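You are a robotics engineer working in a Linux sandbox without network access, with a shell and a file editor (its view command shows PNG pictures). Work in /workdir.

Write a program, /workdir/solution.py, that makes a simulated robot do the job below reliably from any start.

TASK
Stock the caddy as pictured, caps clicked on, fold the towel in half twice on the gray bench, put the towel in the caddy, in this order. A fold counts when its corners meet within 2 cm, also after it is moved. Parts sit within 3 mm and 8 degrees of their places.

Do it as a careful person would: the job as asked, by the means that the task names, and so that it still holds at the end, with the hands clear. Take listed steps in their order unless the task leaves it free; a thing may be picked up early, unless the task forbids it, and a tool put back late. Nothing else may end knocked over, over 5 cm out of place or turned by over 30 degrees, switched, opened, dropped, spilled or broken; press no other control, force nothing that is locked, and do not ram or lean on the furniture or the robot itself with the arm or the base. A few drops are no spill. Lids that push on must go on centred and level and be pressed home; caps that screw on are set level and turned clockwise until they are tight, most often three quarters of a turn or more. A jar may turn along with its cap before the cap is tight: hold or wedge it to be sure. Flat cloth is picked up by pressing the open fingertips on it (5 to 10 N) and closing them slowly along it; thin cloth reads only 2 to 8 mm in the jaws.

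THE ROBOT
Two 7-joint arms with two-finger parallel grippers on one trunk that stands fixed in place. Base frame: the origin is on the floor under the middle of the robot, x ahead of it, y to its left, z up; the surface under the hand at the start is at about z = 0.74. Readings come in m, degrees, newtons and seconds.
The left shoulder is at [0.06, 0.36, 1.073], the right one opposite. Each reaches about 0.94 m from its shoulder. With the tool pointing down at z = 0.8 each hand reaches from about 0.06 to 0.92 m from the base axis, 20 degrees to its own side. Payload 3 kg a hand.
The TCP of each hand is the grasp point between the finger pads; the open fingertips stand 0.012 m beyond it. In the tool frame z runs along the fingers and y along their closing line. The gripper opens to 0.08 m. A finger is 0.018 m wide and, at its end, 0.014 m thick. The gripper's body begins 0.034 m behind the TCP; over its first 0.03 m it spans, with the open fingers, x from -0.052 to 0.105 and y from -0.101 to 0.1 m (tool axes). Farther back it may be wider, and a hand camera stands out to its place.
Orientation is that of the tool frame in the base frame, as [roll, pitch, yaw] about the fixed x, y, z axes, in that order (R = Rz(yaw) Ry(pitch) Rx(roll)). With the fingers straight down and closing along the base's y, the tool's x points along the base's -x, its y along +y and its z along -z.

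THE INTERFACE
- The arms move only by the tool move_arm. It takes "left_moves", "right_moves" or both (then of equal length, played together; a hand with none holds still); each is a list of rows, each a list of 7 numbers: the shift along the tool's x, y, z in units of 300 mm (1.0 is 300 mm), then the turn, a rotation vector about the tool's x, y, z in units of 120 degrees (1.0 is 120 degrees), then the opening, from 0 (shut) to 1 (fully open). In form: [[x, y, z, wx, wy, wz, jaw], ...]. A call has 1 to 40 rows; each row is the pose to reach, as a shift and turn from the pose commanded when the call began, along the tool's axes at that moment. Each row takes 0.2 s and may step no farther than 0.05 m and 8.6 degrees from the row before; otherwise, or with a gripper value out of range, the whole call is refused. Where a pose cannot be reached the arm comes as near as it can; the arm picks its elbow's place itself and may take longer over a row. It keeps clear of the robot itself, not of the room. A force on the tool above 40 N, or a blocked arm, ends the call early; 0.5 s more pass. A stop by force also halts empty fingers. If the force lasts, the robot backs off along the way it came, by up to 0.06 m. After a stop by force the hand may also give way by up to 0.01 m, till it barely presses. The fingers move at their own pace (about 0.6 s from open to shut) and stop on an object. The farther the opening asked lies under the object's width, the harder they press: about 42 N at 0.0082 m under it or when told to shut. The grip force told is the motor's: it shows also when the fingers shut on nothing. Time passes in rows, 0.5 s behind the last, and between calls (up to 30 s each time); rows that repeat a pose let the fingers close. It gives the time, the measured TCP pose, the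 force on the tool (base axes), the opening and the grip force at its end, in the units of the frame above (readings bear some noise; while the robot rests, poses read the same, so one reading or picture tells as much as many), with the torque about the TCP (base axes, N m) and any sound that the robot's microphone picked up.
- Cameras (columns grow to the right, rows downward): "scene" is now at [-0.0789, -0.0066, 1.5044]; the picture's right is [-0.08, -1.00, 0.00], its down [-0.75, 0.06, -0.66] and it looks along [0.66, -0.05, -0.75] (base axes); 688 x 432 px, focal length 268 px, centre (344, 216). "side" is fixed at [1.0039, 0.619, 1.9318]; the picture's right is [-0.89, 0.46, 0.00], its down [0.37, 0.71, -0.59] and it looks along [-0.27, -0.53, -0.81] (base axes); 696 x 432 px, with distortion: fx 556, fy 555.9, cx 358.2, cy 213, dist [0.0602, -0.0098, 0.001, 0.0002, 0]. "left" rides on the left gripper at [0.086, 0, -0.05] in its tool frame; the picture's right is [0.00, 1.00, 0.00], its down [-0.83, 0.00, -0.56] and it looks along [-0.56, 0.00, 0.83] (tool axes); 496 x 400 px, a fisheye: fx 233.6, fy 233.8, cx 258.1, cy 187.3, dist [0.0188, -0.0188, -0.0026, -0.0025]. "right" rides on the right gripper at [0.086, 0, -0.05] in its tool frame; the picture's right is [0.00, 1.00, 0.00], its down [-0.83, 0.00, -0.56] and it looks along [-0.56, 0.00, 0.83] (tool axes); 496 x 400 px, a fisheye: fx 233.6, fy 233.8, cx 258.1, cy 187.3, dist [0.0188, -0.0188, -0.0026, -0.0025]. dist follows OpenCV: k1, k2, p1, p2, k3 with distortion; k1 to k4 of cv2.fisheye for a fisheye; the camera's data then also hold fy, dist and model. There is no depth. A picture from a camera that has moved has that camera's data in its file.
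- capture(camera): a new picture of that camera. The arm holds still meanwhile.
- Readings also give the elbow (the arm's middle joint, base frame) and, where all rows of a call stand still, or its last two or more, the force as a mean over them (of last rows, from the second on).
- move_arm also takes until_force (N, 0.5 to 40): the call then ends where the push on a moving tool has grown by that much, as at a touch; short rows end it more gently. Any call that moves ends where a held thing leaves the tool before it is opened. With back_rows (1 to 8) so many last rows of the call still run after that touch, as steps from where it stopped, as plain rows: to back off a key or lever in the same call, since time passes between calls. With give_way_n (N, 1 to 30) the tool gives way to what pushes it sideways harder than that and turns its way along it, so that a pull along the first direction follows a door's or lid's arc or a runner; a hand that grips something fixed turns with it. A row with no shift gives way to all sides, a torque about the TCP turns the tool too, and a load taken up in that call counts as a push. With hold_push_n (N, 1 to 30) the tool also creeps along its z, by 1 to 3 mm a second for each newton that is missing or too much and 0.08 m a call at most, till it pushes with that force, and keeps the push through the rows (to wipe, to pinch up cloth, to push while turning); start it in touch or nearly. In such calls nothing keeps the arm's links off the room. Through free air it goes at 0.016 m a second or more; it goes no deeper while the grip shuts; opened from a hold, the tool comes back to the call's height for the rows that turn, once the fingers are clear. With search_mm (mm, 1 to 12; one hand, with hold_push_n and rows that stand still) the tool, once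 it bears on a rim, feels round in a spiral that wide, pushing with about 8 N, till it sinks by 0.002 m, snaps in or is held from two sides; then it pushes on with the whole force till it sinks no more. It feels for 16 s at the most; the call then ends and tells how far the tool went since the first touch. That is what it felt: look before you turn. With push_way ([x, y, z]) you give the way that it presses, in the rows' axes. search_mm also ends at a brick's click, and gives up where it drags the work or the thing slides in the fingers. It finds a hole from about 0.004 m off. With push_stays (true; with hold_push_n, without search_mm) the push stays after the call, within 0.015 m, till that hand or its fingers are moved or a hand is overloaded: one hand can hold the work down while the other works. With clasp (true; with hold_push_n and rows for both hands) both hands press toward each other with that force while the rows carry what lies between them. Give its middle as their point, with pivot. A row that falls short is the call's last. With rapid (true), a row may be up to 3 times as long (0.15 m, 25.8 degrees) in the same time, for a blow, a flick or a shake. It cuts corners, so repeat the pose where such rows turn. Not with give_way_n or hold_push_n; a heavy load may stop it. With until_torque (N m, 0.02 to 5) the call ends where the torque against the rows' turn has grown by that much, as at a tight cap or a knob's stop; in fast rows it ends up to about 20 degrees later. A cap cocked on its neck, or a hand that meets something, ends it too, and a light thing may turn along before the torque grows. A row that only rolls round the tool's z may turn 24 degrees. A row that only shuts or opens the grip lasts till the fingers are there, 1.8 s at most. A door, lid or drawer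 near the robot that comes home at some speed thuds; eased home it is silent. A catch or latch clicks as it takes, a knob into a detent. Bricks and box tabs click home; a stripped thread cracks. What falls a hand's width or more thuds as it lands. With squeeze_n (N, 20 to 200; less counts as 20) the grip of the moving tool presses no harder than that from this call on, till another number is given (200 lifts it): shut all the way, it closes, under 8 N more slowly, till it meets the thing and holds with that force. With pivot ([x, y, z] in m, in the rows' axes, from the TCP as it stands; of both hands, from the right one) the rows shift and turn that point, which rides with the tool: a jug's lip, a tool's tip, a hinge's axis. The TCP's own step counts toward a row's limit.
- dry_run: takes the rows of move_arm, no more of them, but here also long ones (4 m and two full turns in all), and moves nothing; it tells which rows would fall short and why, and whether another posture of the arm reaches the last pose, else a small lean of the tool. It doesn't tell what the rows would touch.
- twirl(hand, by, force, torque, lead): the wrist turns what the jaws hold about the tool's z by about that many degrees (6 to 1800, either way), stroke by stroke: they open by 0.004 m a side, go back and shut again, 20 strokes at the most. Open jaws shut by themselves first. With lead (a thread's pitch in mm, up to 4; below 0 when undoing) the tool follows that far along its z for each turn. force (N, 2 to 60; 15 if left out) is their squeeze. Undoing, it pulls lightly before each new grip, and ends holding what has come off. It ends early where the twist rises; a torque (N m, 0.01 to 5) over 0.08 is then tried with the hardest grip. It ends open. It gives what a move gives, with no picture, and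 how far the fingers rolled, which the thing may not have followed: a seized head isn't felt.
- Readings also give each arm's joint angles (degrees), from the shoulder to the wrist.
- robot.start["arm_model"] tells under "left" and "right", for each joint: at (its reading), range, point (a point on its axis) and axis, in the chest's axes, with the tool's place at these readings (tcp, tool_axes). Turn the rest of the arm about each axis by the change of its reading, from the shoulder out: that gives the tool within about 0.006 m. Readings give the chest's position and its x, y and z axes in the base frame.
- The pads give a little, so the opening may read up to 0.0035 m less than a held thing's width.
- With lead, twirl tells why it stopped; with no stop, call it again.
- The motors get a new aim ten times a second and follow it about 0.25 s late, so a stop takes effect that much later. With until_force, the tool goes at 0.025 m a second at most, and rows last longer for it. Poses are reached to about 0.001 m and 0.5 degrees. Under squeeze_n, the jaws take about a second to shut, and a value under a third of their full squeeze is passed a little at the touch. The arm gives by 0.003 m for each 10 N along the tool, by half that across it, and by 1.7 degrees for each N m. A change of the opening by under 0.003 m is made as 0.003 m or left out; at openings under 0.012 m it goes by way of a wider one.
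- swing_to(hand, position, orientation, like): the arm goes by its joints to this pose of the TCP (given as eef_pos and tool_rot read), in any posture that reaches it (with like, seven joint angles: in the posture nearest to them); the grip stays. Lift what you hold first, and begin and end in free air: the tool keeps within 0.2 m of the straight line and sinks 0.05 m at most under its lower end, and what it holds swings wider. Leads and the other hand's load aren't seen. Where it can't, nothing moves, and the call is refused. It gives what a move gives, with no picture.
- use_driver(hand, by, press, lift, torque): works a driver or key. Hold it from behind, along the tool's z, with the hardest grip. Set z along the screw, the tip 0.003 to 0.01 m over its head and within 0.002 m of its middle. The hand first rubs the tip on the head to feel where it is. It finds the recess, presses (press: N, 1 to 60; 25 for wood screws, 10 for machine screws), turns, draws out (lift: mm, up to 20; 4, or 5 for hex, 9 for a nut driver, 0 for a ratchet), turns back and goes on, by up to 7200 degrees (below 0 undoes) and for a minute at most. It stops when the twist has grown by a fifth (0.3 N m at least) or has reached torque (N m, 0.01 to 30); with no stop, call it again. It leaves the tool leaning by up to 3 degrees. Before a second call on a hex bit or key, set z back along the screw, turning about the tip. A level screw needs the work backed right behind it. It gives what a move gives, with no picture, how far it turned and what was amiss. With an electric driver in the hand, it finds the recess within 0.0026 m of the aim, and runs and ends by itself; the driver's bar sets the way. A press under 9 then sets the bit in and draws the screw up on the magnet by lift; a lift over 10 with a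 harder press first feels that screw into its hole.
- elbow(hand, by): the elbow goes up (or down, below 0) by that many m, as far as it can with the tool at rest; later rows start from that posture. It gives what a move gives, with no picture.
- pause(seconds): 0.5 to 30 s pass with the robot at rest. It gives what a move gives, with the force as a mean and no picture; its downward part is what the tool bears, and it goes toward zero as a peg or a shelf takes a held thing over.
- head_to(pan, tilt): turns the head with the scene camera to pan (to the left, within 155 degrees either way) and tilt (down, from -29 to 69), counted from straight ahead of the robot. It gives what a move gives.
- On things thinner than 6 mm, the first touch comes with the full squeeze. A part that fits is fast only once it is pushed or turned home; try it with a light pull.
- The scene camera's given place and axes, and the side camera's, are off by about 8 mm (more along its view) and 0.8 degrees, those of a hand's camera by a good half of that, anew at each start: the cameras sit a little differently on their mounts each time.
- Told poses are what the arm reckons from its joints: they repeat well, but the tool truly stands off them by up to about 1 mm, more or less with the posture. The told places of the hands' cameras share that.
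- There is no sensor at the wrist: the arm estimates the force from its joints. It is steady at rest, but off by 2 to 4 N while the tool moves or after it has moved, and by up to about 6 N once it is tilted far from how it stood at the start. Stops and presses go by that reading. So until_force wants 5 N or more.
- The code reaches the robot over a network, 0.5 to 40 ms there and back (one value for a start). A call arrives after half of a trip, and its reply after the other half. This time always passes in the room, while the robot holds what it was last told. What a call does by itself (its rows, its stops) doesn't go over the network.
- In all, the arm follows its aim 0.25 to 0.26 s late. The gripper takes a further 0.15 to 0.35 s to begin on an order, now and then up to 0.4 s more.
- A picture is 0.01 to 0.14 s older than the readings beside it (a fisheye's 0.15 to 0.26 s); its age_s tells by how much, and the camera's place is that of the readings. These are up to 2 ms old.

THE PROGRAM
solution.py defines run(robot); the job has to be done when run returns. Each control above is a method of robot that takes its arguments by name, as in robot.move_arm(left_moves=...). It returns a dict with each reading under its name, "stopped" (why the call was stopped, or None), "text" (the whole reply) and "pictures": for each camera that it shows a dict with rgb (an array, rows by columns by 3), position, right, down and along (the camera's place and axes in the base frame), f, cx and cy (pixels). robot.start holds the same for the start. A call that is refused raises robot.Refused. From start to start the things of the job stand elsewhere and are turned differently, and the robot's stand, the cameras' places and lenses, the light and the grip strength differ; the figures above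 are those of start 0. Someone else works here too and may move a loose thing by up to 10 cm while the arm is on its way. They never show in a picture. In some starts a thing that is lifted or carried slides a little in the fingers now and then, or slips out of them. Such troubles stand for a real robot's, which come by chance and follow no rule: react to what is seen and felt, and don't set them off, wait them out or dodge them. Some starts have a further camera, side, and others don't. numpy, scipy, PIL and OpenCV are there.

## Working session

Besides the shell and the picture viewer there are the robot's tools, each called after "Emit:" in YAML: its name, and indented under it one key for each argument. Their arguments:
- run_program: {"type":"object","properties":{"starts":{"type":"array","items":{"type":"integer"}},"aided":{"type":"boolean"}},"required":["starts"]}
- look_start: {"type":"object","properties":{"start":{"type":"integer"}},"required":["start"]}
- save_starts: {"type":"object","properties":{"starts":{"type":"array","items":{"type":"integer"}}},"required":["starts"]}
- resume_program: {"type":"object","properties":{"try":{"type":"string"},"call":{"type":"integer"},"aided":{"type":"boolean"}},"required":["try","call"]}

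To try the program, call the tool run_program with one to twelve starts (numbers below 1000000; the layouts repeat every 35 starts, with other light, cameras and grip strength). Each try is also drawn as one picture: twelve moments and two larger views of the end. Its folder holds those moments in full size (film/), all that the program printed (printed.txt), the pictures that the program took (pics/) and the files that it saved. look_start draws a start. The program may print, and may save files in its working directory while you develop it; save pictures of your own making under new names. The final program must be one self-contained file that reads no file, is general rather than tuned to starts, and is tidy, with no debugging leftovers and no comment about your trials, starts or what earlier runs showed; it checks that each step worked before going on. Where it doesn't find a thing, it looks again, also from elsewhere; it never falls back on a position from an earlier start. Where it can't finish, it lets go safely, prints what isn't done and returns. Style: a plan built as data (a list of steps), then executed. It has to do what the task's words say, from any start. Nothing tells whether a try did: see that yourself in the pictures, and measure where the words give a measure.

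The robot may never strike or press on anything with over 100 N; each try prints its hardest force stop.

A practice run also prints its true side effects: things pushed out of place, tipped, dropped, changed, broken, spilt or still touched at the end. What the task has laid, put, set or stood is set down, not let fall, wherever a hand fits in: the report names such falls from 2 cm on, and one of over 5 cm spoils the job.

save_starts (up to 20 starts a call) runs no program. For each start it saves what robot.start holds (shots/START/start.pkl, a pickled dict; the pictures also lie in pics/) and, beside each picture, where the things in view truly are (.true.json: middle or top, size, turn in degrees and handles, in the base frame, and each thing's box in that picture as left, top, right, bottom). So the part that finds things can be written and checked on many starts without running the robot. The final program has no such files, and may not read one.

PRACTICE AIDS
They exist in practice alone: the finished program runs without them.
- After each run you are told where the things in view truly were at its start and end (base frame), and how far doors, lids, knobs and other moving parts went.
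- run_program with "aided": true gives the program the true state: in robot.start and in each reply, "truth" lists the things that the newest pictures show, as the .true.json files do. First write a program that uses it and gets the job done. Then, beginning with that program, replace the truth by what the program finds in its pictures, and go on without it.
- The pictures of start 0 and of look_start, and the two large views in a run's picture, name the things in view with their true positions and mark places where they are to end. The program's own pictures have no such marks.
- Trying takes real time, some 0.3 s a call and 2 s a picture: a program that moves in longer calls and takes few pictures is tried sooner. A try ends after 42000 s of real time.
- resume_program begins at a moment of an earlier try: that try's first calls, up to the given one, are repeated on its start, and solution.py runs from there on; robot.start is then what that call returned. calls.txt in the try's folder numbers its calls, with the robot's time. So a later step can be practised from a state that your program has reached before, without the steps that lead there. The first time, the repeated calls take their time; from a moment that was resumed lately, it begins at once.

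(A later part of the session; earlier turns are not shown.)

View /workdir/dev/a.png

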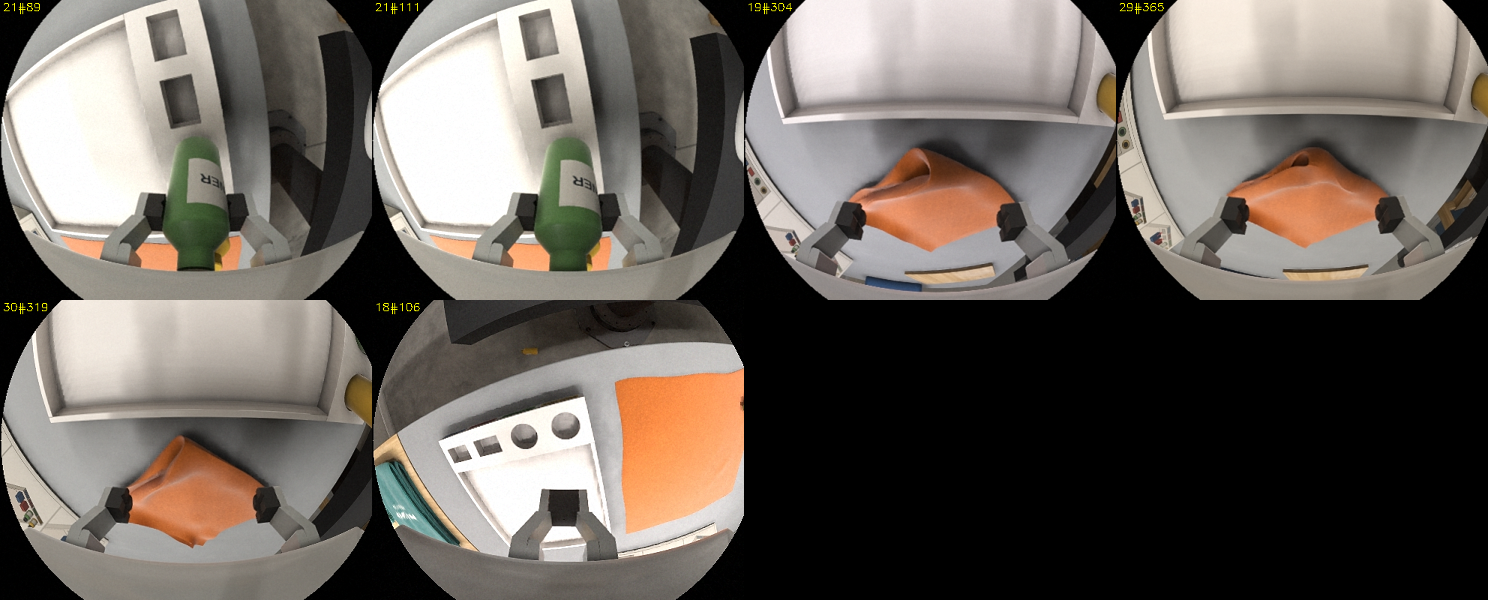

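```bash
cd /workdir && wc -l src/*.py && cat src/a_geom.py src/b_camera.py src/c_shapes.py
```

```text
  175 src/a_geom.py
  209 src/b_camera.py
  270 src/c_shapes.py
  122 src/d_motion.py
  269 src/e_scene.py
  469 src/f_stock.py
  348 src/g_cloth.py
   42 src/h_plan.py
 1904 total
"""Stock the caddy, fold the towel in half twice on the bench and lay it in the caddy."""
import copy
import dataclasses
import itertools

import cv2
import numpy as np
from scipy import ndimage, optimize, spatial
from scipy.spatial.transform import Rotation

X, Y, Z = np.eye(3)
HANDS = ("left", "right")
OTHER = {"left": "right", "right": "left"}
SIDE = {"left": 1, "right": -1}
BENCH = 0.74
OPEN = 0.08


# ---------------------------------------------------------------- geometry

def ramp(value, zero, one):
    return np.clip((value - zero) / (one - zero), 0, 1)


def unit(v):
    v = np.asarray(v, float)
    return v / np.linalg.norm(v, axis=-1, keepdims=True)


def norm(v):
    return np.linalg.norm(v, axis=-1)


def level(v):
    """The horizontal unit vector along v."""
    return unit([v[0], v[1], 0.0])


def at_height(p, z):
    return np.array([p[0], p[1], z])


def turn(axis, degrees):
    return Rotation.from_rotvec(np.asarray(axis, float) * degrees, degrees=True).as_matrix()


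def heading(degrees):
    return np.array([np.cos(np.radians(degrees)), np.sin(np.radians(degrees)), 0.0])


def bearing(v):
    return np.degrees(np.arctan2(v[1], v[0]))


def wrap(degrees, period=360.0):
    return (degrees + period / 2) % period - period / 2


def pose(p, rot):
    t = np.eye(4)
    t[:3, :3], t[:3, 3] = rot, p
    return t


def spun(axis, degrees):
    return pose((0, 0, 0), turn(axis, degrees))


def tilt_of(t):
    return np.degrees(np.arccos(np.clip(t[..., 2, 2], -1, 1)))


def shifted(t, by):
    return pose(t[:3, 3] + by, t[:3, :3])


def inverse(t):
    return pose(-t[:3, :3].T @ t[:3, 3], t[:3, :3].T)


def apply(t, points):
    return np.asarray(points) @ t[:3, :3].T + t[:3, 3]


def down(yaw=0.0, tilt=0.0):
    """Fingers down. At yaw 0 they close along y, the camera on the robot's side; tilt raises the camera."""
    return turn(Z, yaw) @ np.diag([-1.0, 1.0, -1.0]) @ turn(Y, tilt)


def angle_between(a, b):
    return np.degrees(Rotation.from_matrix(a[:3, :3].T @ b[:3, :3]).magnitude())


def blend(a, b, s):
    spin = Rotation.from_matrix(a[:3, :3].T @ b[:3, :3]).as_rotvec()
    return pose(a[:3, 3] + (b[:3, 3] - a[:3, 3]) * s, a[:3, :3] @ Rotation.from_rotvec(spin * s).as_matrix())


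class Arm:
    """Kinematics of one arm, for many postures at once; angles in radians."""

    def __init__(self, start, hand):
        model = start["arm_model"][hand]
        chest = pose(start["chest position"], np.array(start["chest axes"]).T)
        self.hand = hand
        self.zero = np.radians(model["at"])
        self.low, self.high = np.radians(model["range"]).T
        self.points = apply(chest, model["point"])
        self.axes = unit(np.array(model["axis"]) @ chest[:3, :3].T)
        self.tool = chest @ pose(model["tcp"], np.array(model["tool_axes"]).T)
        self.cross = np.array([np.cross(np.eye(3), a) for a in self.axes])
        self.base = self.points[0]

    def forward(self, q):
        """Tool rotations and places, and each joint's axis and point."""
        d = q - self.zero
        rot, pos = np.tile(np.eye(3), (len(q), 1, 1)), np.zeros((len(q), 3))
        axes, points = [], []
        for i, k in enumerate(self.cross):
            axes.append(rot @ self.axes[i])
            points.append(rot @ self.points[i] + pos)
            step = np.eye(3) + np.sin(d[:, i, None, None]) * k + (1 - np.cos(d[:, i, None, None])) * (k @ k)
            rot = rot @ step
            pos = points[-1] - rot @ self.points[i]
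        return rot @ self.tool[:3, :3], rot @ self.tool[:3, 3] + pos, np.stack(axes, 1), np.stack(points, 1)

    def cramped(self, targets):
        """From 0 to 1: how near the shoulder the wrist has to be, so that the elbow swings inward."""
        return ramp(norm(targets[:, :3, 3] - 0.2 * targets[:, :3, 2] - self.base), 0.37, 0.32)

    def seed(self, targets):
        """Elbow-up postures that face the targets, with the last joint turned to suit."""
        wrist = targets[:, :3, 3] - 0.2 * targets[:, :3, 2] - self.base
        inward = -SIDE[self.hand]
        swing = np.outer(self.cramped(targets), [-55 * inward, -70, 75 * inward, 55, 65 * inward, 0, 0])
        q = np.radians([0.0, 25, 0, 110, 0, 45, 0] + swing)
        q[:, 0] += np.arctan2(wrist[:, 1], wrist[:, 0]) * self.axes[0, 2]
        rot, _, axes, _ = self.forward(q)
        want, have, spin = targets[:, :3, 0], rot[:, :, 0], axes[:, 6]
        roll = np.arctan2(np.sum(np.cross(have, want) * spin, 1), np.sum(have * want, 1))
        middle = (self.low[6] + self.high[6]) / 2
        q[:, 6] = wrap(roll - middle, 2 * np.pi) + middle
        return q

    def solve(self, targets, q=None, rounds=30):
        """Elbow-up postures for the targets, and the room (degrees) each leaves to the joints' ends."""
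        targets = np.asarray(targets).reshape(-1, 4, 4)
        q = self.seed(targets) if q is None else np.array(np.broadcast_to(q, (len(targets), 7)))
        cramped = self.cramped(targets)
        for i in range(rounds + 1):
            rot, pos, axes, points = self.forward(q)
            spin = Rotation.from_matrix(targets[:, :3, :3] @ rot.transpose(0, 2, 1)).as_rotvec()
            error = np.hstack([targets[:, :3, 3] - pos, 0.3 * spin])
            if i == rounds:
                break
            jac = np.concatenate([np.cross(axes, pos[:, None] - points), 0.3 * axes], 2).transpose(0, 2, 1)
            jt = jac.transpose(0, 2, 1)
            inv = jt @ np.linalg.inv(jac @ jt + 2e-4 * np.eye(6))
            wish = np.zeros_like(q)
            if i < rounds - 6:
                wish[:, 2] = -0.5 * q[:, 2] * (1 - cramped)
                wish[:, 4] = (-1.3 * SIDE[self.hand] - q[:, 4]) * cramped
            step = wish + (inv @ (error - (jac @ wish[..., None])[..., 0])[..., None])[..., 0]
            q = q + step * np.minimum(1, 0.4 / (np.abs(step).max(1, keepdims=True) + 1e-9))
        room = np.minimum(q - self.low, self.high - q)
        room[:, 3] = np.minimum(2 * room[:, 3], q[:, 3] - np.radians(30))
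        return q, np.where(norm(error) < 0.001, np.degrees(room.min(1)), -1000 * norm(error))

    def drawn_in(self, tool):
        """The pose, brought as far toward the shoulder as it takes not to stretch the arm."""
        if norm(tool[:3, 3] - 0.2 * tool[:3, 2] - self.base) < 0.68:
            return tool
        tools = np.array([shifted(tool, level(self.base - tool[:3, 3]) * by) for by in np.arange(0, 0.2, 0.01)])
        q, room = self.solve(tools, rounds=15)
        return tools[np.argmax((q[:, 3] > np.radians(38)) & (room > -1))]


# ---------------------------------------------------------------- cameras

CAMERA = np.array([0.086, 0.0, -0.05])

# hue from, hue to, saturation from, saturation to
COLOURS = {"red": (-15, 15, 0.35, 1.1), "orange": (16, 32, 0.38, 1.1), "yellow": (34, 66, 0.47, 1.1),
           "green": (68, 140, 0.17, 1.1), "blue": (195, 235, 0.22, 1.1), "wood": (28, 55, 0.16, 0.5)}
GLOSS = {"yellow": 0.2, "green": 0.2, "black": 1.0}


def lookup(image, pixels):
    """An image's values at any array of pixel places; nothing outside of it."""
    flat = np.reshape(pixels, (-1, 2)).astype(np.float32)
    rows = np.resize(flat, (len(flat) // 512 + 1, 512, 2))
    values = cv2.remap(image, rows, None, cv2.INTER_LINEAR).reshape(-1, *image.shape[2:])[:len(flat)]
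    return values.reshape(np.shape(pixels)[:-1] + image.shape[2:])


class View:
    """One white-balanced picture with the place and lens of its camera."""

    def __init__(self, picture, hand=None, tool=None, opening=None):
        self.hand, self.tool, self.opening = hand, tool, opening
        self.eye = np.array(picture["position"], float)
        u, _, vt = np.linalg.svd(np.array([picture["right"], picture["down"], picture["along"]], float))
        self.axes = u @ vt
        self.focal = np.array([picture["f"], picture.get("fy", picture["f"])])
        self.centre = np.array([picture["cx"], picture["cy"]])
        self.fisheye = picture.get("model") == "fisheye"
        self.dist = np.array(picture["dist"][:4]) if self.fisheye else np.zeros(4)
        rgb = cv2.GaussianBlur(np.asarray(picture["rgb"], np.float32) / 255, (0, 0), 0.6)
        high, low = rgb.max(2), rgb.min(2)
        gray = rgb[(high - low < 0.2 * high) & (low > 0.27) & (high < 0.96)]
        cast = np.median(gray / gray.max(1, keepdims=True), 0) if len(gray) > 100 else np.ones(3, np.float32)
        self.rgb = np.minimum(rgb / cast, 1)
        self.maps = {}

    def corrected(self, mount):
        """The same picture from a camera shifted (m) and turned (rad) along its own axes."""
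        view = copy.copy(self)
        view.eye = self.eye + mount[:3] @ self.axes
        view.axes = Rotation.from_rotvec(mount[3:]).as_matrix() @ self.axes
        view.maps = {k: v for k, v in self.maps.items() if k != "clear"}
        return view

    def without(self, points):
        """The same picture, less the part that the points' hull covers."""
        view = copy.copy(self)
        hull = cv2.convexHull(self.project(points).round().astype(np.int32))
        view.maps = {**self.maps, "clear": cv2.erode(cv2.fillConvexPoly(self.map("clear").copy(), hull, 0), None)}
        return view

    def bend(self, angle):
        a, k = angle * angle, self.dist
        return angle * (1 + a * (k[0] + a * (k[1] + a * (k[2] + a * k[3]))))

    def project(self, points):
        c = (np.asarray(points) - self.eye) @ self.axes.T
        r = np.maximum(np.hypot(c[..., 0], c[..., 1]), 1e-9)
        angle = np.minimum(np.arctan2(r, c[..., 2]), 1.4)
        radius = self.bend(angle) if self.fisheye else np.tan(angle)
        return c[..., :2] * (radius / r)[..., None] * self.focal + self.centre

    def rays(self, pixels):
        d = (np.asarray(pixels, float) - self.centre) / self.focal
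        r = np.maximum(norm(d), 1e-9)
        angle = np.arctan(r)
        if self.fisheye:
            table = np.linspace(0, 1.4, 400)
            angle = np.interp(r, self.bend(table), table)
        return np.concatenate([d * (np.sin(angle) / r)[..., None], np.cos(angle)[..., None]], -1) @ self.axes

    def on_plane(self, pixels, z):
        d = self.rays(pixels)
        return self.eye + d * ((z - self.eye[2]) / np.minimum(d[..., 2], -1e-3))[..., None]

    def sample(self, name, points):
        return lookup(self.map(name), self.project(points))

    def map(self, name):
        """How well each pixel fits a colour's name, from 0 to 1."""
        if name not in self.maps:
            self.maps[name] = (self.uncovered() if name == "clear" else self.likeness(name)).astype(np.float32)
        return self.maps[name]

    def likeness(self, name):
        hue, saturation, value = cv2.split(cv2.cvtColor(self.rgb, cv2.COLOR_RGB2HSV))
        if name == "light":
            return value
        if name == "shade":
            return np.sqrt(self.rgb)
        if name == "pale":
            return self.rgb[..., 2] + 0.05
        if name in ("black", "white"):
            around = cv2.morphologyEx(cv2.blur(value, (3, 3)), cv2.MORPH_CLOSE, np.ones((61, 61), np.uint8))
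            share = value / (cv2.blur(around, (15, 15)) + 0.01)
            if name == "white":
                return ramp(share, 0.6, 1.0) * ramp(saturation, 0.3, 0.2)
            return ramp(share, 0.85, 0.45) * ramp(saturation * (value + 0.1), 0.17, 0.11)
        first, last, low, high = COLOURS[name]
        off = abs(wrap(hue - (first + last) / 2)) - (last - first) / 2
        return (ramp(off, 2, -2) * ramp(saturation, low - 0.06, low + 0.06) * ramp(saturation, high + 0.05, high - 0.05)
                * ramp(value, 0.06, 0.14))

    def uncovered(self):
        """1 where neither the gripper nor the lens's rim is in the picture."""
        clear = np.zeros(self.rgb.shape[:2], np.uint8)
        if self.hand is None:
            return clear + 1
        cv2.circle(clear, tuple(self.centre.astype(int).tolist()), 238, 1, -1)
        half = self.opening / 2
        links = [[(half - 0.0005, 0.009), (half + 0.015, 0.009), (half + 0.015, -0.01), (half - 0.0005, -0.01)],
                 [(half + 0.008, -0.008), (half + 0.016, -0.008), (half + 0.027, -0.024), (half + 0.027, -0.04),
                  (half + 0.01, -0.04)]]
        solids = [[(x, s * y, z) for x in (-0.0095, 0.0095) for y, z in link] for link in links for s in (-1, 1)]
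        solids += [[(x, y + dy, -0.0335) for x in (-0.1, 0.0) for dy in (0, 0.02)] + [(0.02, y + dy, z)
                   for dy in (0, 0.02) for z in (-0.036, -0.1)] for y in np.arange(-0.14, 0.14, 0.02)]
        for solid in solids:
            corners = self.project(apply(self.tool, solid)).round().astype(np.int32)
            cv2.fillConvexPoly(clear, cv2.convexHull(corners), 0)
        return cv2.erode(clear, np.ones((3, 3), np.uint8), borderValue=0)

    def edges(self, colour, pixels, normals, reach, covered=False):
        """How far out along each normal the colour ends (with None, any colour), and how sure that is."""
        steps = np.arange(-reach - 2, reach + 2.01, 0.5)
        lines = pixels[:, None] + normals[:, None] * steps[:, None]
        rgb = lookup(self.rgb, lines)
        jump = norm(rgb[:, 6:-2] - rgb[:, 2:-6])
        fall = np.ones_like(jump)
        if colour:
            own = lookup(self.map(colour), lines)
            fall = np.clip(own[:, :-8] - own[:, 8:], GLOSS.get(colour, 0), 1)
        if not covered:
            clear = lookup(self.map("clear"), lines) > 0.9
            fall = fall * clear[:, :-8] * clear[:, 8:]
        steps = steps[4:-4]
        best = np.argmax(np.sqrt(jump) * fall * (1 - 0.4 * (steps / reach) ** 2), 1)
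        each = np.arange(len(pixels))
        near = abs(steps - steps[best, None]) <= 1.5
        peak = (jump * near).max(1, keepdims=True)
        share = np.maximum(jump - 0.7 * peak, 0) * near + 1e-9 * near
        return share @ steps / share.sum(1), ramp(peak[:, 0], 0.02, 0.08) * ramp(fall[each, best], 0.05, 0.4)

    def outline(self, colour, least=400):
        """Pixels and outward normals along the free rim of the colour's largest patch."""
        mask = cv2.morphologyEx((self.map(colour) > 0.5).astype(np.uint8), cv2.MORPH_OPEN, np.ones((3, 3), np.uint8))
        rims = [r for r in cv2.findContours(mask, cv2.RETR_EXTERNAL, cv2.CHAIN_APPROX_NONE)[0]
                if cv2.contourArea(r) > least]
        if not rims:
            return np.zeros((0, 2)), np.zeros((0, 2))
        rim = ndimage.gaussian_filter1d(max(rims, key=cv2.contourArea)[:, 0].astype(float), 2, 0, mode="wrap")
        along = unit(np.roll(rim, -2, 0) - np.roll(rim, 2, 0) + 1e-9)
        normals = along[:, ::-1] * [-1, 1]
        offset, sure = self.edges(colour, rim, normals, 3)
        free = (sure > 0.5) & (lookup(self.map("clear"), rim + 5 * normals) > 0.9)
        return (rim + normals * offset[:, None])[free], normals[free]
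< truncated lines 344-421 >
...iameter, z):
        """Adds the mouth of a hollow in the lower end, and makes the sharp edges count within the outline, too."""
        ring = np.insert(circle(diameter, 24), 2, z, 1)
        middles, below = (ring[1:] + ring[:-1]) / 2, np.tile(-Z, (24, 1))
        self.creases = np.r_[np.sum(self.first * self.second, 1) < 0.5, np.ones(24, bool)]
        self.middles, self.pieces = np.vstack([self.middles, middles]), np.vstack([self.pieces, np.diff(ring, axis=0)])
        self.first, self.second = np.vstack([self.first, below]), np.vstack([self.second, below])
        self.outward = np.vstack([self.outward, middles * (1, 1, 0)])
        return self

    def rim(self, place, eye, creases=True):
        """Middles, pieces and outward directions of the edges that show from the eye."""
        sight = unit(apply(inverse(place), eye) - self.middles)
        first, second = np.sum(self.first * sight, 1), np.sum(self.second * sight, 1)
        on = (first * second < 0) | (self.creases & creases & (np.minimum(first, second) > 0.15))
        out = unit(np.cross(self.pieces[on], sight[on]))
        out *= np.sign(np.sum(out * self.outward[on], 1))[:, None]
        return apply(place, self.middles[on]), self.pieces[on] @ place[:3, :3].T, out @ place[:3, :3].T


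def solid(section, profile, step):
    """A closed section, scaled along z by a profile of (scale, z) from the bottom to the top."""
    size = norm(section).max()
    profile = subdivided(np.array([(0, profile[0][1]), *profile, (0, profile[-1][1])]) * [size, 1], step)
    section = subdivided(section, step)[:-1] / size
    grid = np.concatenate(np.broadcast_arrays(profile[:, None, :1] * section, profile[:, None, 1:]), 2)[..., :3]
    beside = np.roll(grid, -1, 1)
    faces = unit(np.cross(beside[1:] - grid[:-1], grid[1:] - beside[:-1]))
    starts, ends, first, second = (np.vstack([a.reshape(-1, 3), b.reshape(-1, 3)]) for a, b in (
        (beside[1:-1], grid[:-1]), (grid[1:-1], grid[1:]), (faces[:-1], np.roll(faces, 1, 1)), (faces[1:], faces)))
    convex = np.sum(np.cross(first, second) * unit(ends - starts), 1) > 0.01
    points = grid.reshape(-1, 3)
    cloud = points[np.unique(np.round(points / step), axis=0, return_index=True)[1]]
    return Shape(*(a[convex] for a in (starts, ends, first, second, first + second)), cloud)


def plate(loops, z, step, cloud):
    """The edges of a level face; it lies to the left of each loop."""
    lines = [np.insert(subdivided(loop, step), 2, z, 1) for loop in loops]
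    starts, ends = np.vstack([line[:-1] for line in lines]), np.vstack([line[1:] for line in lines])
    up = np.tile(Z, (len(starts), 1))
    return Shape(starts, ends, up, -up, np.cross(ends - starts, Z), cloud)


def turned(rot, first, last, step):
    return [turn(Z, yaw) @ rot for yaw in np.arange(first, last, step)]


@dataclasses.dataclass(eq=False)
class Kind:
    """A sort of thing: its shape about its middle, how it can rest, the search's step and the fit that counts."""
    name: str
    shape: Shape
    rests: list
    step: float
    sure: float

    def lift(self, rot):
        return -(self.shape.cloud @ rot[2]).min()


UPRIGHT = np.eye(3)
BOARD_TOP = BENCH + 0.012
POCKETS = {"yellow": (-0.1225, 0.0885), "green": (-0.1225, 0.03), "red": (-0.1225, -0.03), "blue": (-0.1225, -0.0885)}
POCKET_DEPTH = 0.018
BAY, BAY_SIZE = np.array([0.029, 0.0, -0.006]), np.array([0.236, 0.224])

BOTTLE = Kind("bottle", solid(circle(0.036), [(0.95, -0.0435), (1, -0.0425), (1, 0.0225), (0.5, 0.0325), (0.5, 0.0435)],
                              0.005), [UPRIGHT] + turned(turn(Y, 90), 0, 360, 15), 0.004, 0.33)
BLOCK = Kind("block", solid(rectangle(0.0396, 0.0246), [(1, -0.0298), (1, 0.0298)], 0.004),
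             [r for rot in (UPRIGHT, turn(X, 90), turn(Y, 90)) for r in turned(rot, 0, 180, 15)], 0.004, 0.55)
CAP = Kind("cap", solid(circle(0.026, 24), [(1, -0.008), (1, 0.008)], 0.004).hollowed(0.0185, -0.008),
           [UPRIGHT] + turned(turn(Y, 90), 0, 180, 20) + turned(turn(Y, 35), 0, 360, 40), 0.003, 0.55)
BOARD = Kind("board", plate([rectangle(0.24, 0.16)], 0.006, 0.01,
                            solid(rectangle(0.24, 0.16), [(1, -0.006), (1, 0.006)], 0.006).cloud),
             turned(UPRIGHT, -90, 90, 6), 0.01, 0.45)
TUB = Kind("tub", solid(rectangle(0.218, 0.138), [(0.93, -0.03), (1, 0.03)], 0.01), turned(UPRIGHT, -90, 90, 10), 0.012, 0.35)
TOWEL = Kind("towel", plate([rectangle(0.342, 0.342)], 0.001, 0.01,
                            solid(rectangle(0.342, 0.342), [(1, -0.001), (1, 0.001)], 0.03).cloud),
             turned(UPRIGHT, -44, 45, 4), 0.01, 0.25)
LEAFLET = Kind("leaflet", plate([rectangle(0.282, 0.42)], 0, 0.01, np.insert(rectangle(0.282, 0.42), 2, 0, 1)),
               turned(turn(Y, -70), -24, 25, 3), 0.008, 0.5)
CADDY = Kind("caddy", plate([rectangle(0.31, 0.24)] + [
    (circle(0.038) if colour in ("yellow", "green") else rectangle(0.0268, 0.0419))[::-1] + at
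    for colour, at in POCKETS.items()], 0.012, 0.004,
    solid(rectangle(0.31, 0.24), [(1, -0.012), (1, 0.012)], 0.01).cloud), turned(UPRIGHT, -30, 31, 4), 0.006, 0.6)


# ---------------------------------------------------------------- fitting shapes to pictures

def refine(shape, colour, views, guess, slack, axes=UPRIGHT, reaches=(5, 3, 2)):
    """The place that lays the shape's outline on the colour's edges, and the share of the outline that fits.

    slack tells how far the guess may be off along (m) and about (degrees) the given axes."""
    prior = np.kron(np.eye(2), axes.T) / (np.array(slack) * np.repeat([1, np.pi / 180], 3))[:, None]
    place = guess
    for reach in reaches:
        rows, offsets, sures, lengths = [], [], [], []
        for view in views:
            points, pieces, outs = shape.rim(place, view.eye)
            pixels = view.project(points)
            along, across = view.project(points + pieces) - pixels, view.project(points + 0.001 * outs) - pixels
            normals = unit(along[:, ::-1] * [-1, 1] + 1e-9)
            gain = np.sum(normals * across, 1)[:, None]
            normals *= np.sign(gain)
            offset, sure = view.edges(colour, pixels, normals, reach)
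            rows.append(np.hstack([outs, np.cross(points - place[:3, 3], outs)]) * abs(gain) / 0.001)
            offsets.append(offset)
            sures.append(sure)
            lengths.append(norm(along) * (lookup(view.map("clear"), pixels + 2 * normals) > 0.9))
        rows, offsets, sures, lengths = map(np.concatenate, (rows, offsets, sures, lengths))
        moved = np.r_[place[:3, 3] - guess[:3, 3], Rotation.from_matrix(place[:3, :3] @ guess[:3, :3].T).as_rotvec()]
        change = np.zeros(6)
        for scale in (0.6 * reach, 0.4 * reach, 0.25 * reach, 0.25 * reach):
            weighted = rows.T * (lengths * sures / (1 + ((offsets - rows @ change) / scale) ** 2))
            change = np.linalg.solve(weighted @ rows + prior.T @ prior, weighted @ offsets - prior.T @ prior @ moved)
        place = pose(place[:3, 3] + change[:3], Rotation.from_rotvec(change[3:]).as_matrix() @ place[:3, :3])
    fitting = sures * ramp(abs(offsets - rows @ change), 1.5, 0.5)
    return place, fitting @ lengths / (lengths.sum() + 10)


def contrast(shape, colour, views, place, shifts, width):
    """For each shift of the place: how much more of the colour lies just inside the outline than outside.

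    With no colour: how much of the shape's edges shows at all."""
    total, count = 0, 1e-9
    for view in views:
        points, pieces, outs = shape.rim(place, view.eye, creases=not colour)
        sparse = slice(None, None, len(points) // 60 + 1)
        points, lengths, outs = points[sparse] + shifts[:, None], norm(pieces[sparse]), outs[sparse] * width
        inner, outer = view.project(points - outs), view.project(points + outs)
        clear = lookup(view.map("clear"), outer) * lengths / lengths.sum()
        step = lookup(view.map(colour or "shade"), inner) - lookup(view.map(colour or "shade"), outer)
        total = total + np.sum((step if colour else ramp(norm(step), 0.02, 0.16)) * clear, 1)
        count = count + clear.sum(1)
    return total / (count + 0.5)


def hunt(kind, colour, views, near, span, heights=(0,)):
    """The best fit of a thing that rests within the span of a place, at one of these heights over the bench."""
    def best_shift(place, colour, step, span):
        line = np.arange(-span, span + 1e-6, step)
        shifts = np.array(list(itertools.product(line, line, heights)))
        scores = contrast(kind.shape, colour, views, place, shifts, 0.75 * step)
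        return scores.max(), shifted(place, shifts[scores.argmax()])

    loose = kind in (BOTTLE, BLOCK, CAP)
    guesses = [best_shift(pose(at_height(near, BENCH + kind.lift(rot)), rot), None if kind is CADDY else colour, kind.step, span)
               for rot in kind.rests]
    slack = (0.01, 0.01, 0.002, 6, 6, 20) if loose else (0.02, 0.02, 1e-4, 0.05, 0.05, 10)
    reaches = (5, 3, 2, 2) if loose else (9, 5, 3, 2)
    if kind is CAP:
        reaches = (3, 2, 2)
        guesses = [best_shift(pose(at_height(guess[:3, 3], BENCH + CAP.lift(guess[:3, :3])), guess[:3, :3] @ turn(X, flip)),
                              None, 0.0015, 0.006) for _, guess in guesses for flip in (0, 180)]
    guesses.sort(key=lambda guess: -guess[0])
    fits = [refine(kind.shape, colour, views, guess, slack, reaches=reaches) for _, guess in guesses[:4]]
    return max(fits, key=lambda fit: fit[1] - 0.05 * (kind is CAP and abs(wrap(tilt_of(fit[0]), 90)) > 12))


def in_fingers(shape, view, guess):
    """The place of a held thing, which may have slid and turned between the pads, and the share of it that fits."""
    grip = inverse(view.tool)
    points, pieces, outs = shape.rim(guess, view.eye)
    pairs = np.array([apply(grip, points + side * 0.0006 * outs) for side in (-1, 1)])
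    slides = np.mgrid[-0.014:0.0141:0.001, 0:1, -0.008:0.0181:0.001].reshape(3, -1).T
    swings = np.arange(-30, 31, 2.5)
    shade, scores = view.map("shade"), []
    for swing in swings:
        pixels = view.project(apply(view.tool, (pairs @ turn(Y, swing).T)[:, None] + slides[:, None]))
        weights = lookup(view.map("clear"), pixels[1]) * norm(pieces) / norm(pieces).sum()
        found = np.sum(ramp(norm(lookup(shade, pixels[0]) - lookup(shade, pixels[1])), 0.02, 0.12) * weights, 1)
        scores.append(found / (weights.sum(1) + 0.1) - 4 * norm(slides) - abs(swing) / 400)
    swing, slide = np.unravel_index(np.argmax(scores), np.shape(scores))
    place = view.tool @ pose(slides[slide], turn(Y, swings[swing])) @ grip @ guess
    return refine(shape, None, [view], place, (0.001, 0.0003, 0.001, 0.5, 1.5, 0.5), view.tool[:3, :3], (3, 2))


def blobs(colour, views, low, high, size, count=4):
    """Places between two corners where the views agree on a patch of the colour of about that size."""
    grid = np.mgrid[low[0]:high[0]:0.004, low[1]:high[1]:0.004, 0:1].reshape(3, -1).T
    shape = (len(np.arange(low[0], high[0], 0.004)), -1)
    votes = []
    for z in BENCH + np.array([0.01, 0.022] if colour == "black" else [0.015, 0.04, 0.07]):
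        clear = np.array([v.sample("clear", grid + z * Z) for v in views])
        seen = np.array([v.sample(colour, grid + z * Z) for v in views]) * clear
        vote = (seen.sum(0) / (clear.sum(0) + 0.7)).reshape(shape) ** 2
        votes.append(ndimage.gaussian_filter(vote, size / 0.016) - ndimage.gaussian_filter(vote, size / 0.006))
    votes = np.max(votes, 0)
    peaks = np.flatnonzero((votes == ndimage.maximum_filter(votes, 9)) & (votes > 0.01))
    return grid[peaks[np.argsort(-votes.flat[peaks])][:count]]


def hollow_end_down(place, views):
    """The cap's place with its z toward the closed end, and how plainly the views show which end that is."""
    ring = np.insert(circle(2, 16), 2, 0, 1)
    evidence = 0.0
    for view, end in itertools.product(views, (-1, 1)):
        facing = end * place[:3, 2] @ unit(view.eye - place[:3, 3])
        inner = apply(place, np.vstack([ring * r for r in (0.003, 0.0055, 0.0075)]) + end * 0.008 * Z)
        outer = apply(place, ring * 0.0112 + end * 0.008 * Z)
        shown = min(view.sample("clear", outer).min(), 1 - max(view.sample(c, inner).mean() for c in COLOURS) * 4)
        share = np.percentile(view.sample("light", inner), 12) / (np.percentile(view.sample("light", outer), 35) + 0.01)
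        evidence += end * ramp(facing, 0.2, 0.5) * max(shown, 0) * np.clip((share - 0.75) / 0.15, -1, 1)
    return (place if evidence >= 0 else place @ spun(X, 180)), abs(evidence)


def label_turn(place, view):
    """By how many degrees an edge of the label is seen off where the bottle's place has it; None if none shows plainly."""
    fitted, share = refine(BOTTLE.shape, None, [view], place, (0.002, 0.002, 0.0003, 1, 1, 0.01), reaches=(3, 2))
    eye = apply(inverse(fitted), view.eye)
    side, turns = np.sign(eye[1]), np.arange(-28, 29)
    ring = np.array([heading(91 * side + by) for by in turns])
    points = apply(fitted, 0.0184 * ring + np.reshape([-16, -13, -10, 4, 7, 10], (-1, 1, 1)) * Z / 1000)
    pale = view.sample("pale", points)
    fall = np.median(-side * ndimage.gaussian_filter1d(pale / pale.mean(), 2.5, 1, order=1), 0)
    edge = 8 + np.argmax(fall[8:-8])
    if (share < 0.45 or fall[edge] < 0.03 or level(eye) @ ring[edge] < 0.7 or unit(eye)[2] > 0.9
            or view.sample("clear", points[:, edge]).min() < 0.9):
        return None
    return np.average(turns, weights=np.maximum(fall - 0.6 * fall[edge], 0) * (abs(turns - turns[edge]) < 7))


def label_forward(place, colour, views):
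    """The bottle's place with its x through the middle of the label, and by how many degrees that may be off."""
    angles = np.arange(-180, 180)
    ring = np.insert(circle(0.036, 360)[:-1], 2, 0, 1) * [-1, -1, 1]
    votes = np.zeros(360)
    for view in views:
        bare, printed = ([apply(place, ring + z * Z) for z in zs] for zs in ((-0.022, 0.02), (-0.01, 0.01)))
        facing = np.sum(unit(view.eye - printed[1]) * (unit(ring) @ place[:3, :3].T), 1)
        sight = ramp(facing, 0.1, 0.5) * view.sample("clear", bare + printed).min(0) / norm(view.eye - place[:3, 3])
        paler = np.log(view.sample("pale", printed) + 1e-3).mean(0) - np.log(view.sample("pale", bare) + 1e-3).mean(0)
        shown = view.sample(colour, apply(place, ring * 0.85 + 0.0255 * Z))
        half = max(0.14, np.max(paler * (sight * shown > 0)) / 2.5)
        votes += sight * shown * np.clip(2 * (paler / half - 1), -1, 1)
    scores = (abs(wrap(angles[:, None] - angles)) <= 90) @ votes
    likely = angles[scores >= scores.max() - 8]
    middle = bearing(np.mean([heading(a) for a in likely], 0))
    place, doubt = place @ spun(Z, middle), abs(wrap(likely - middle)).max()
    turns = [by for by in (label_turn(place, view) for view in views) if by is not None]
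    if turns and doubt < 20:
        return place @ spun(Z, np.mean(turns)), np.ptp(turns)
    return place, max(doubt, 8)
```

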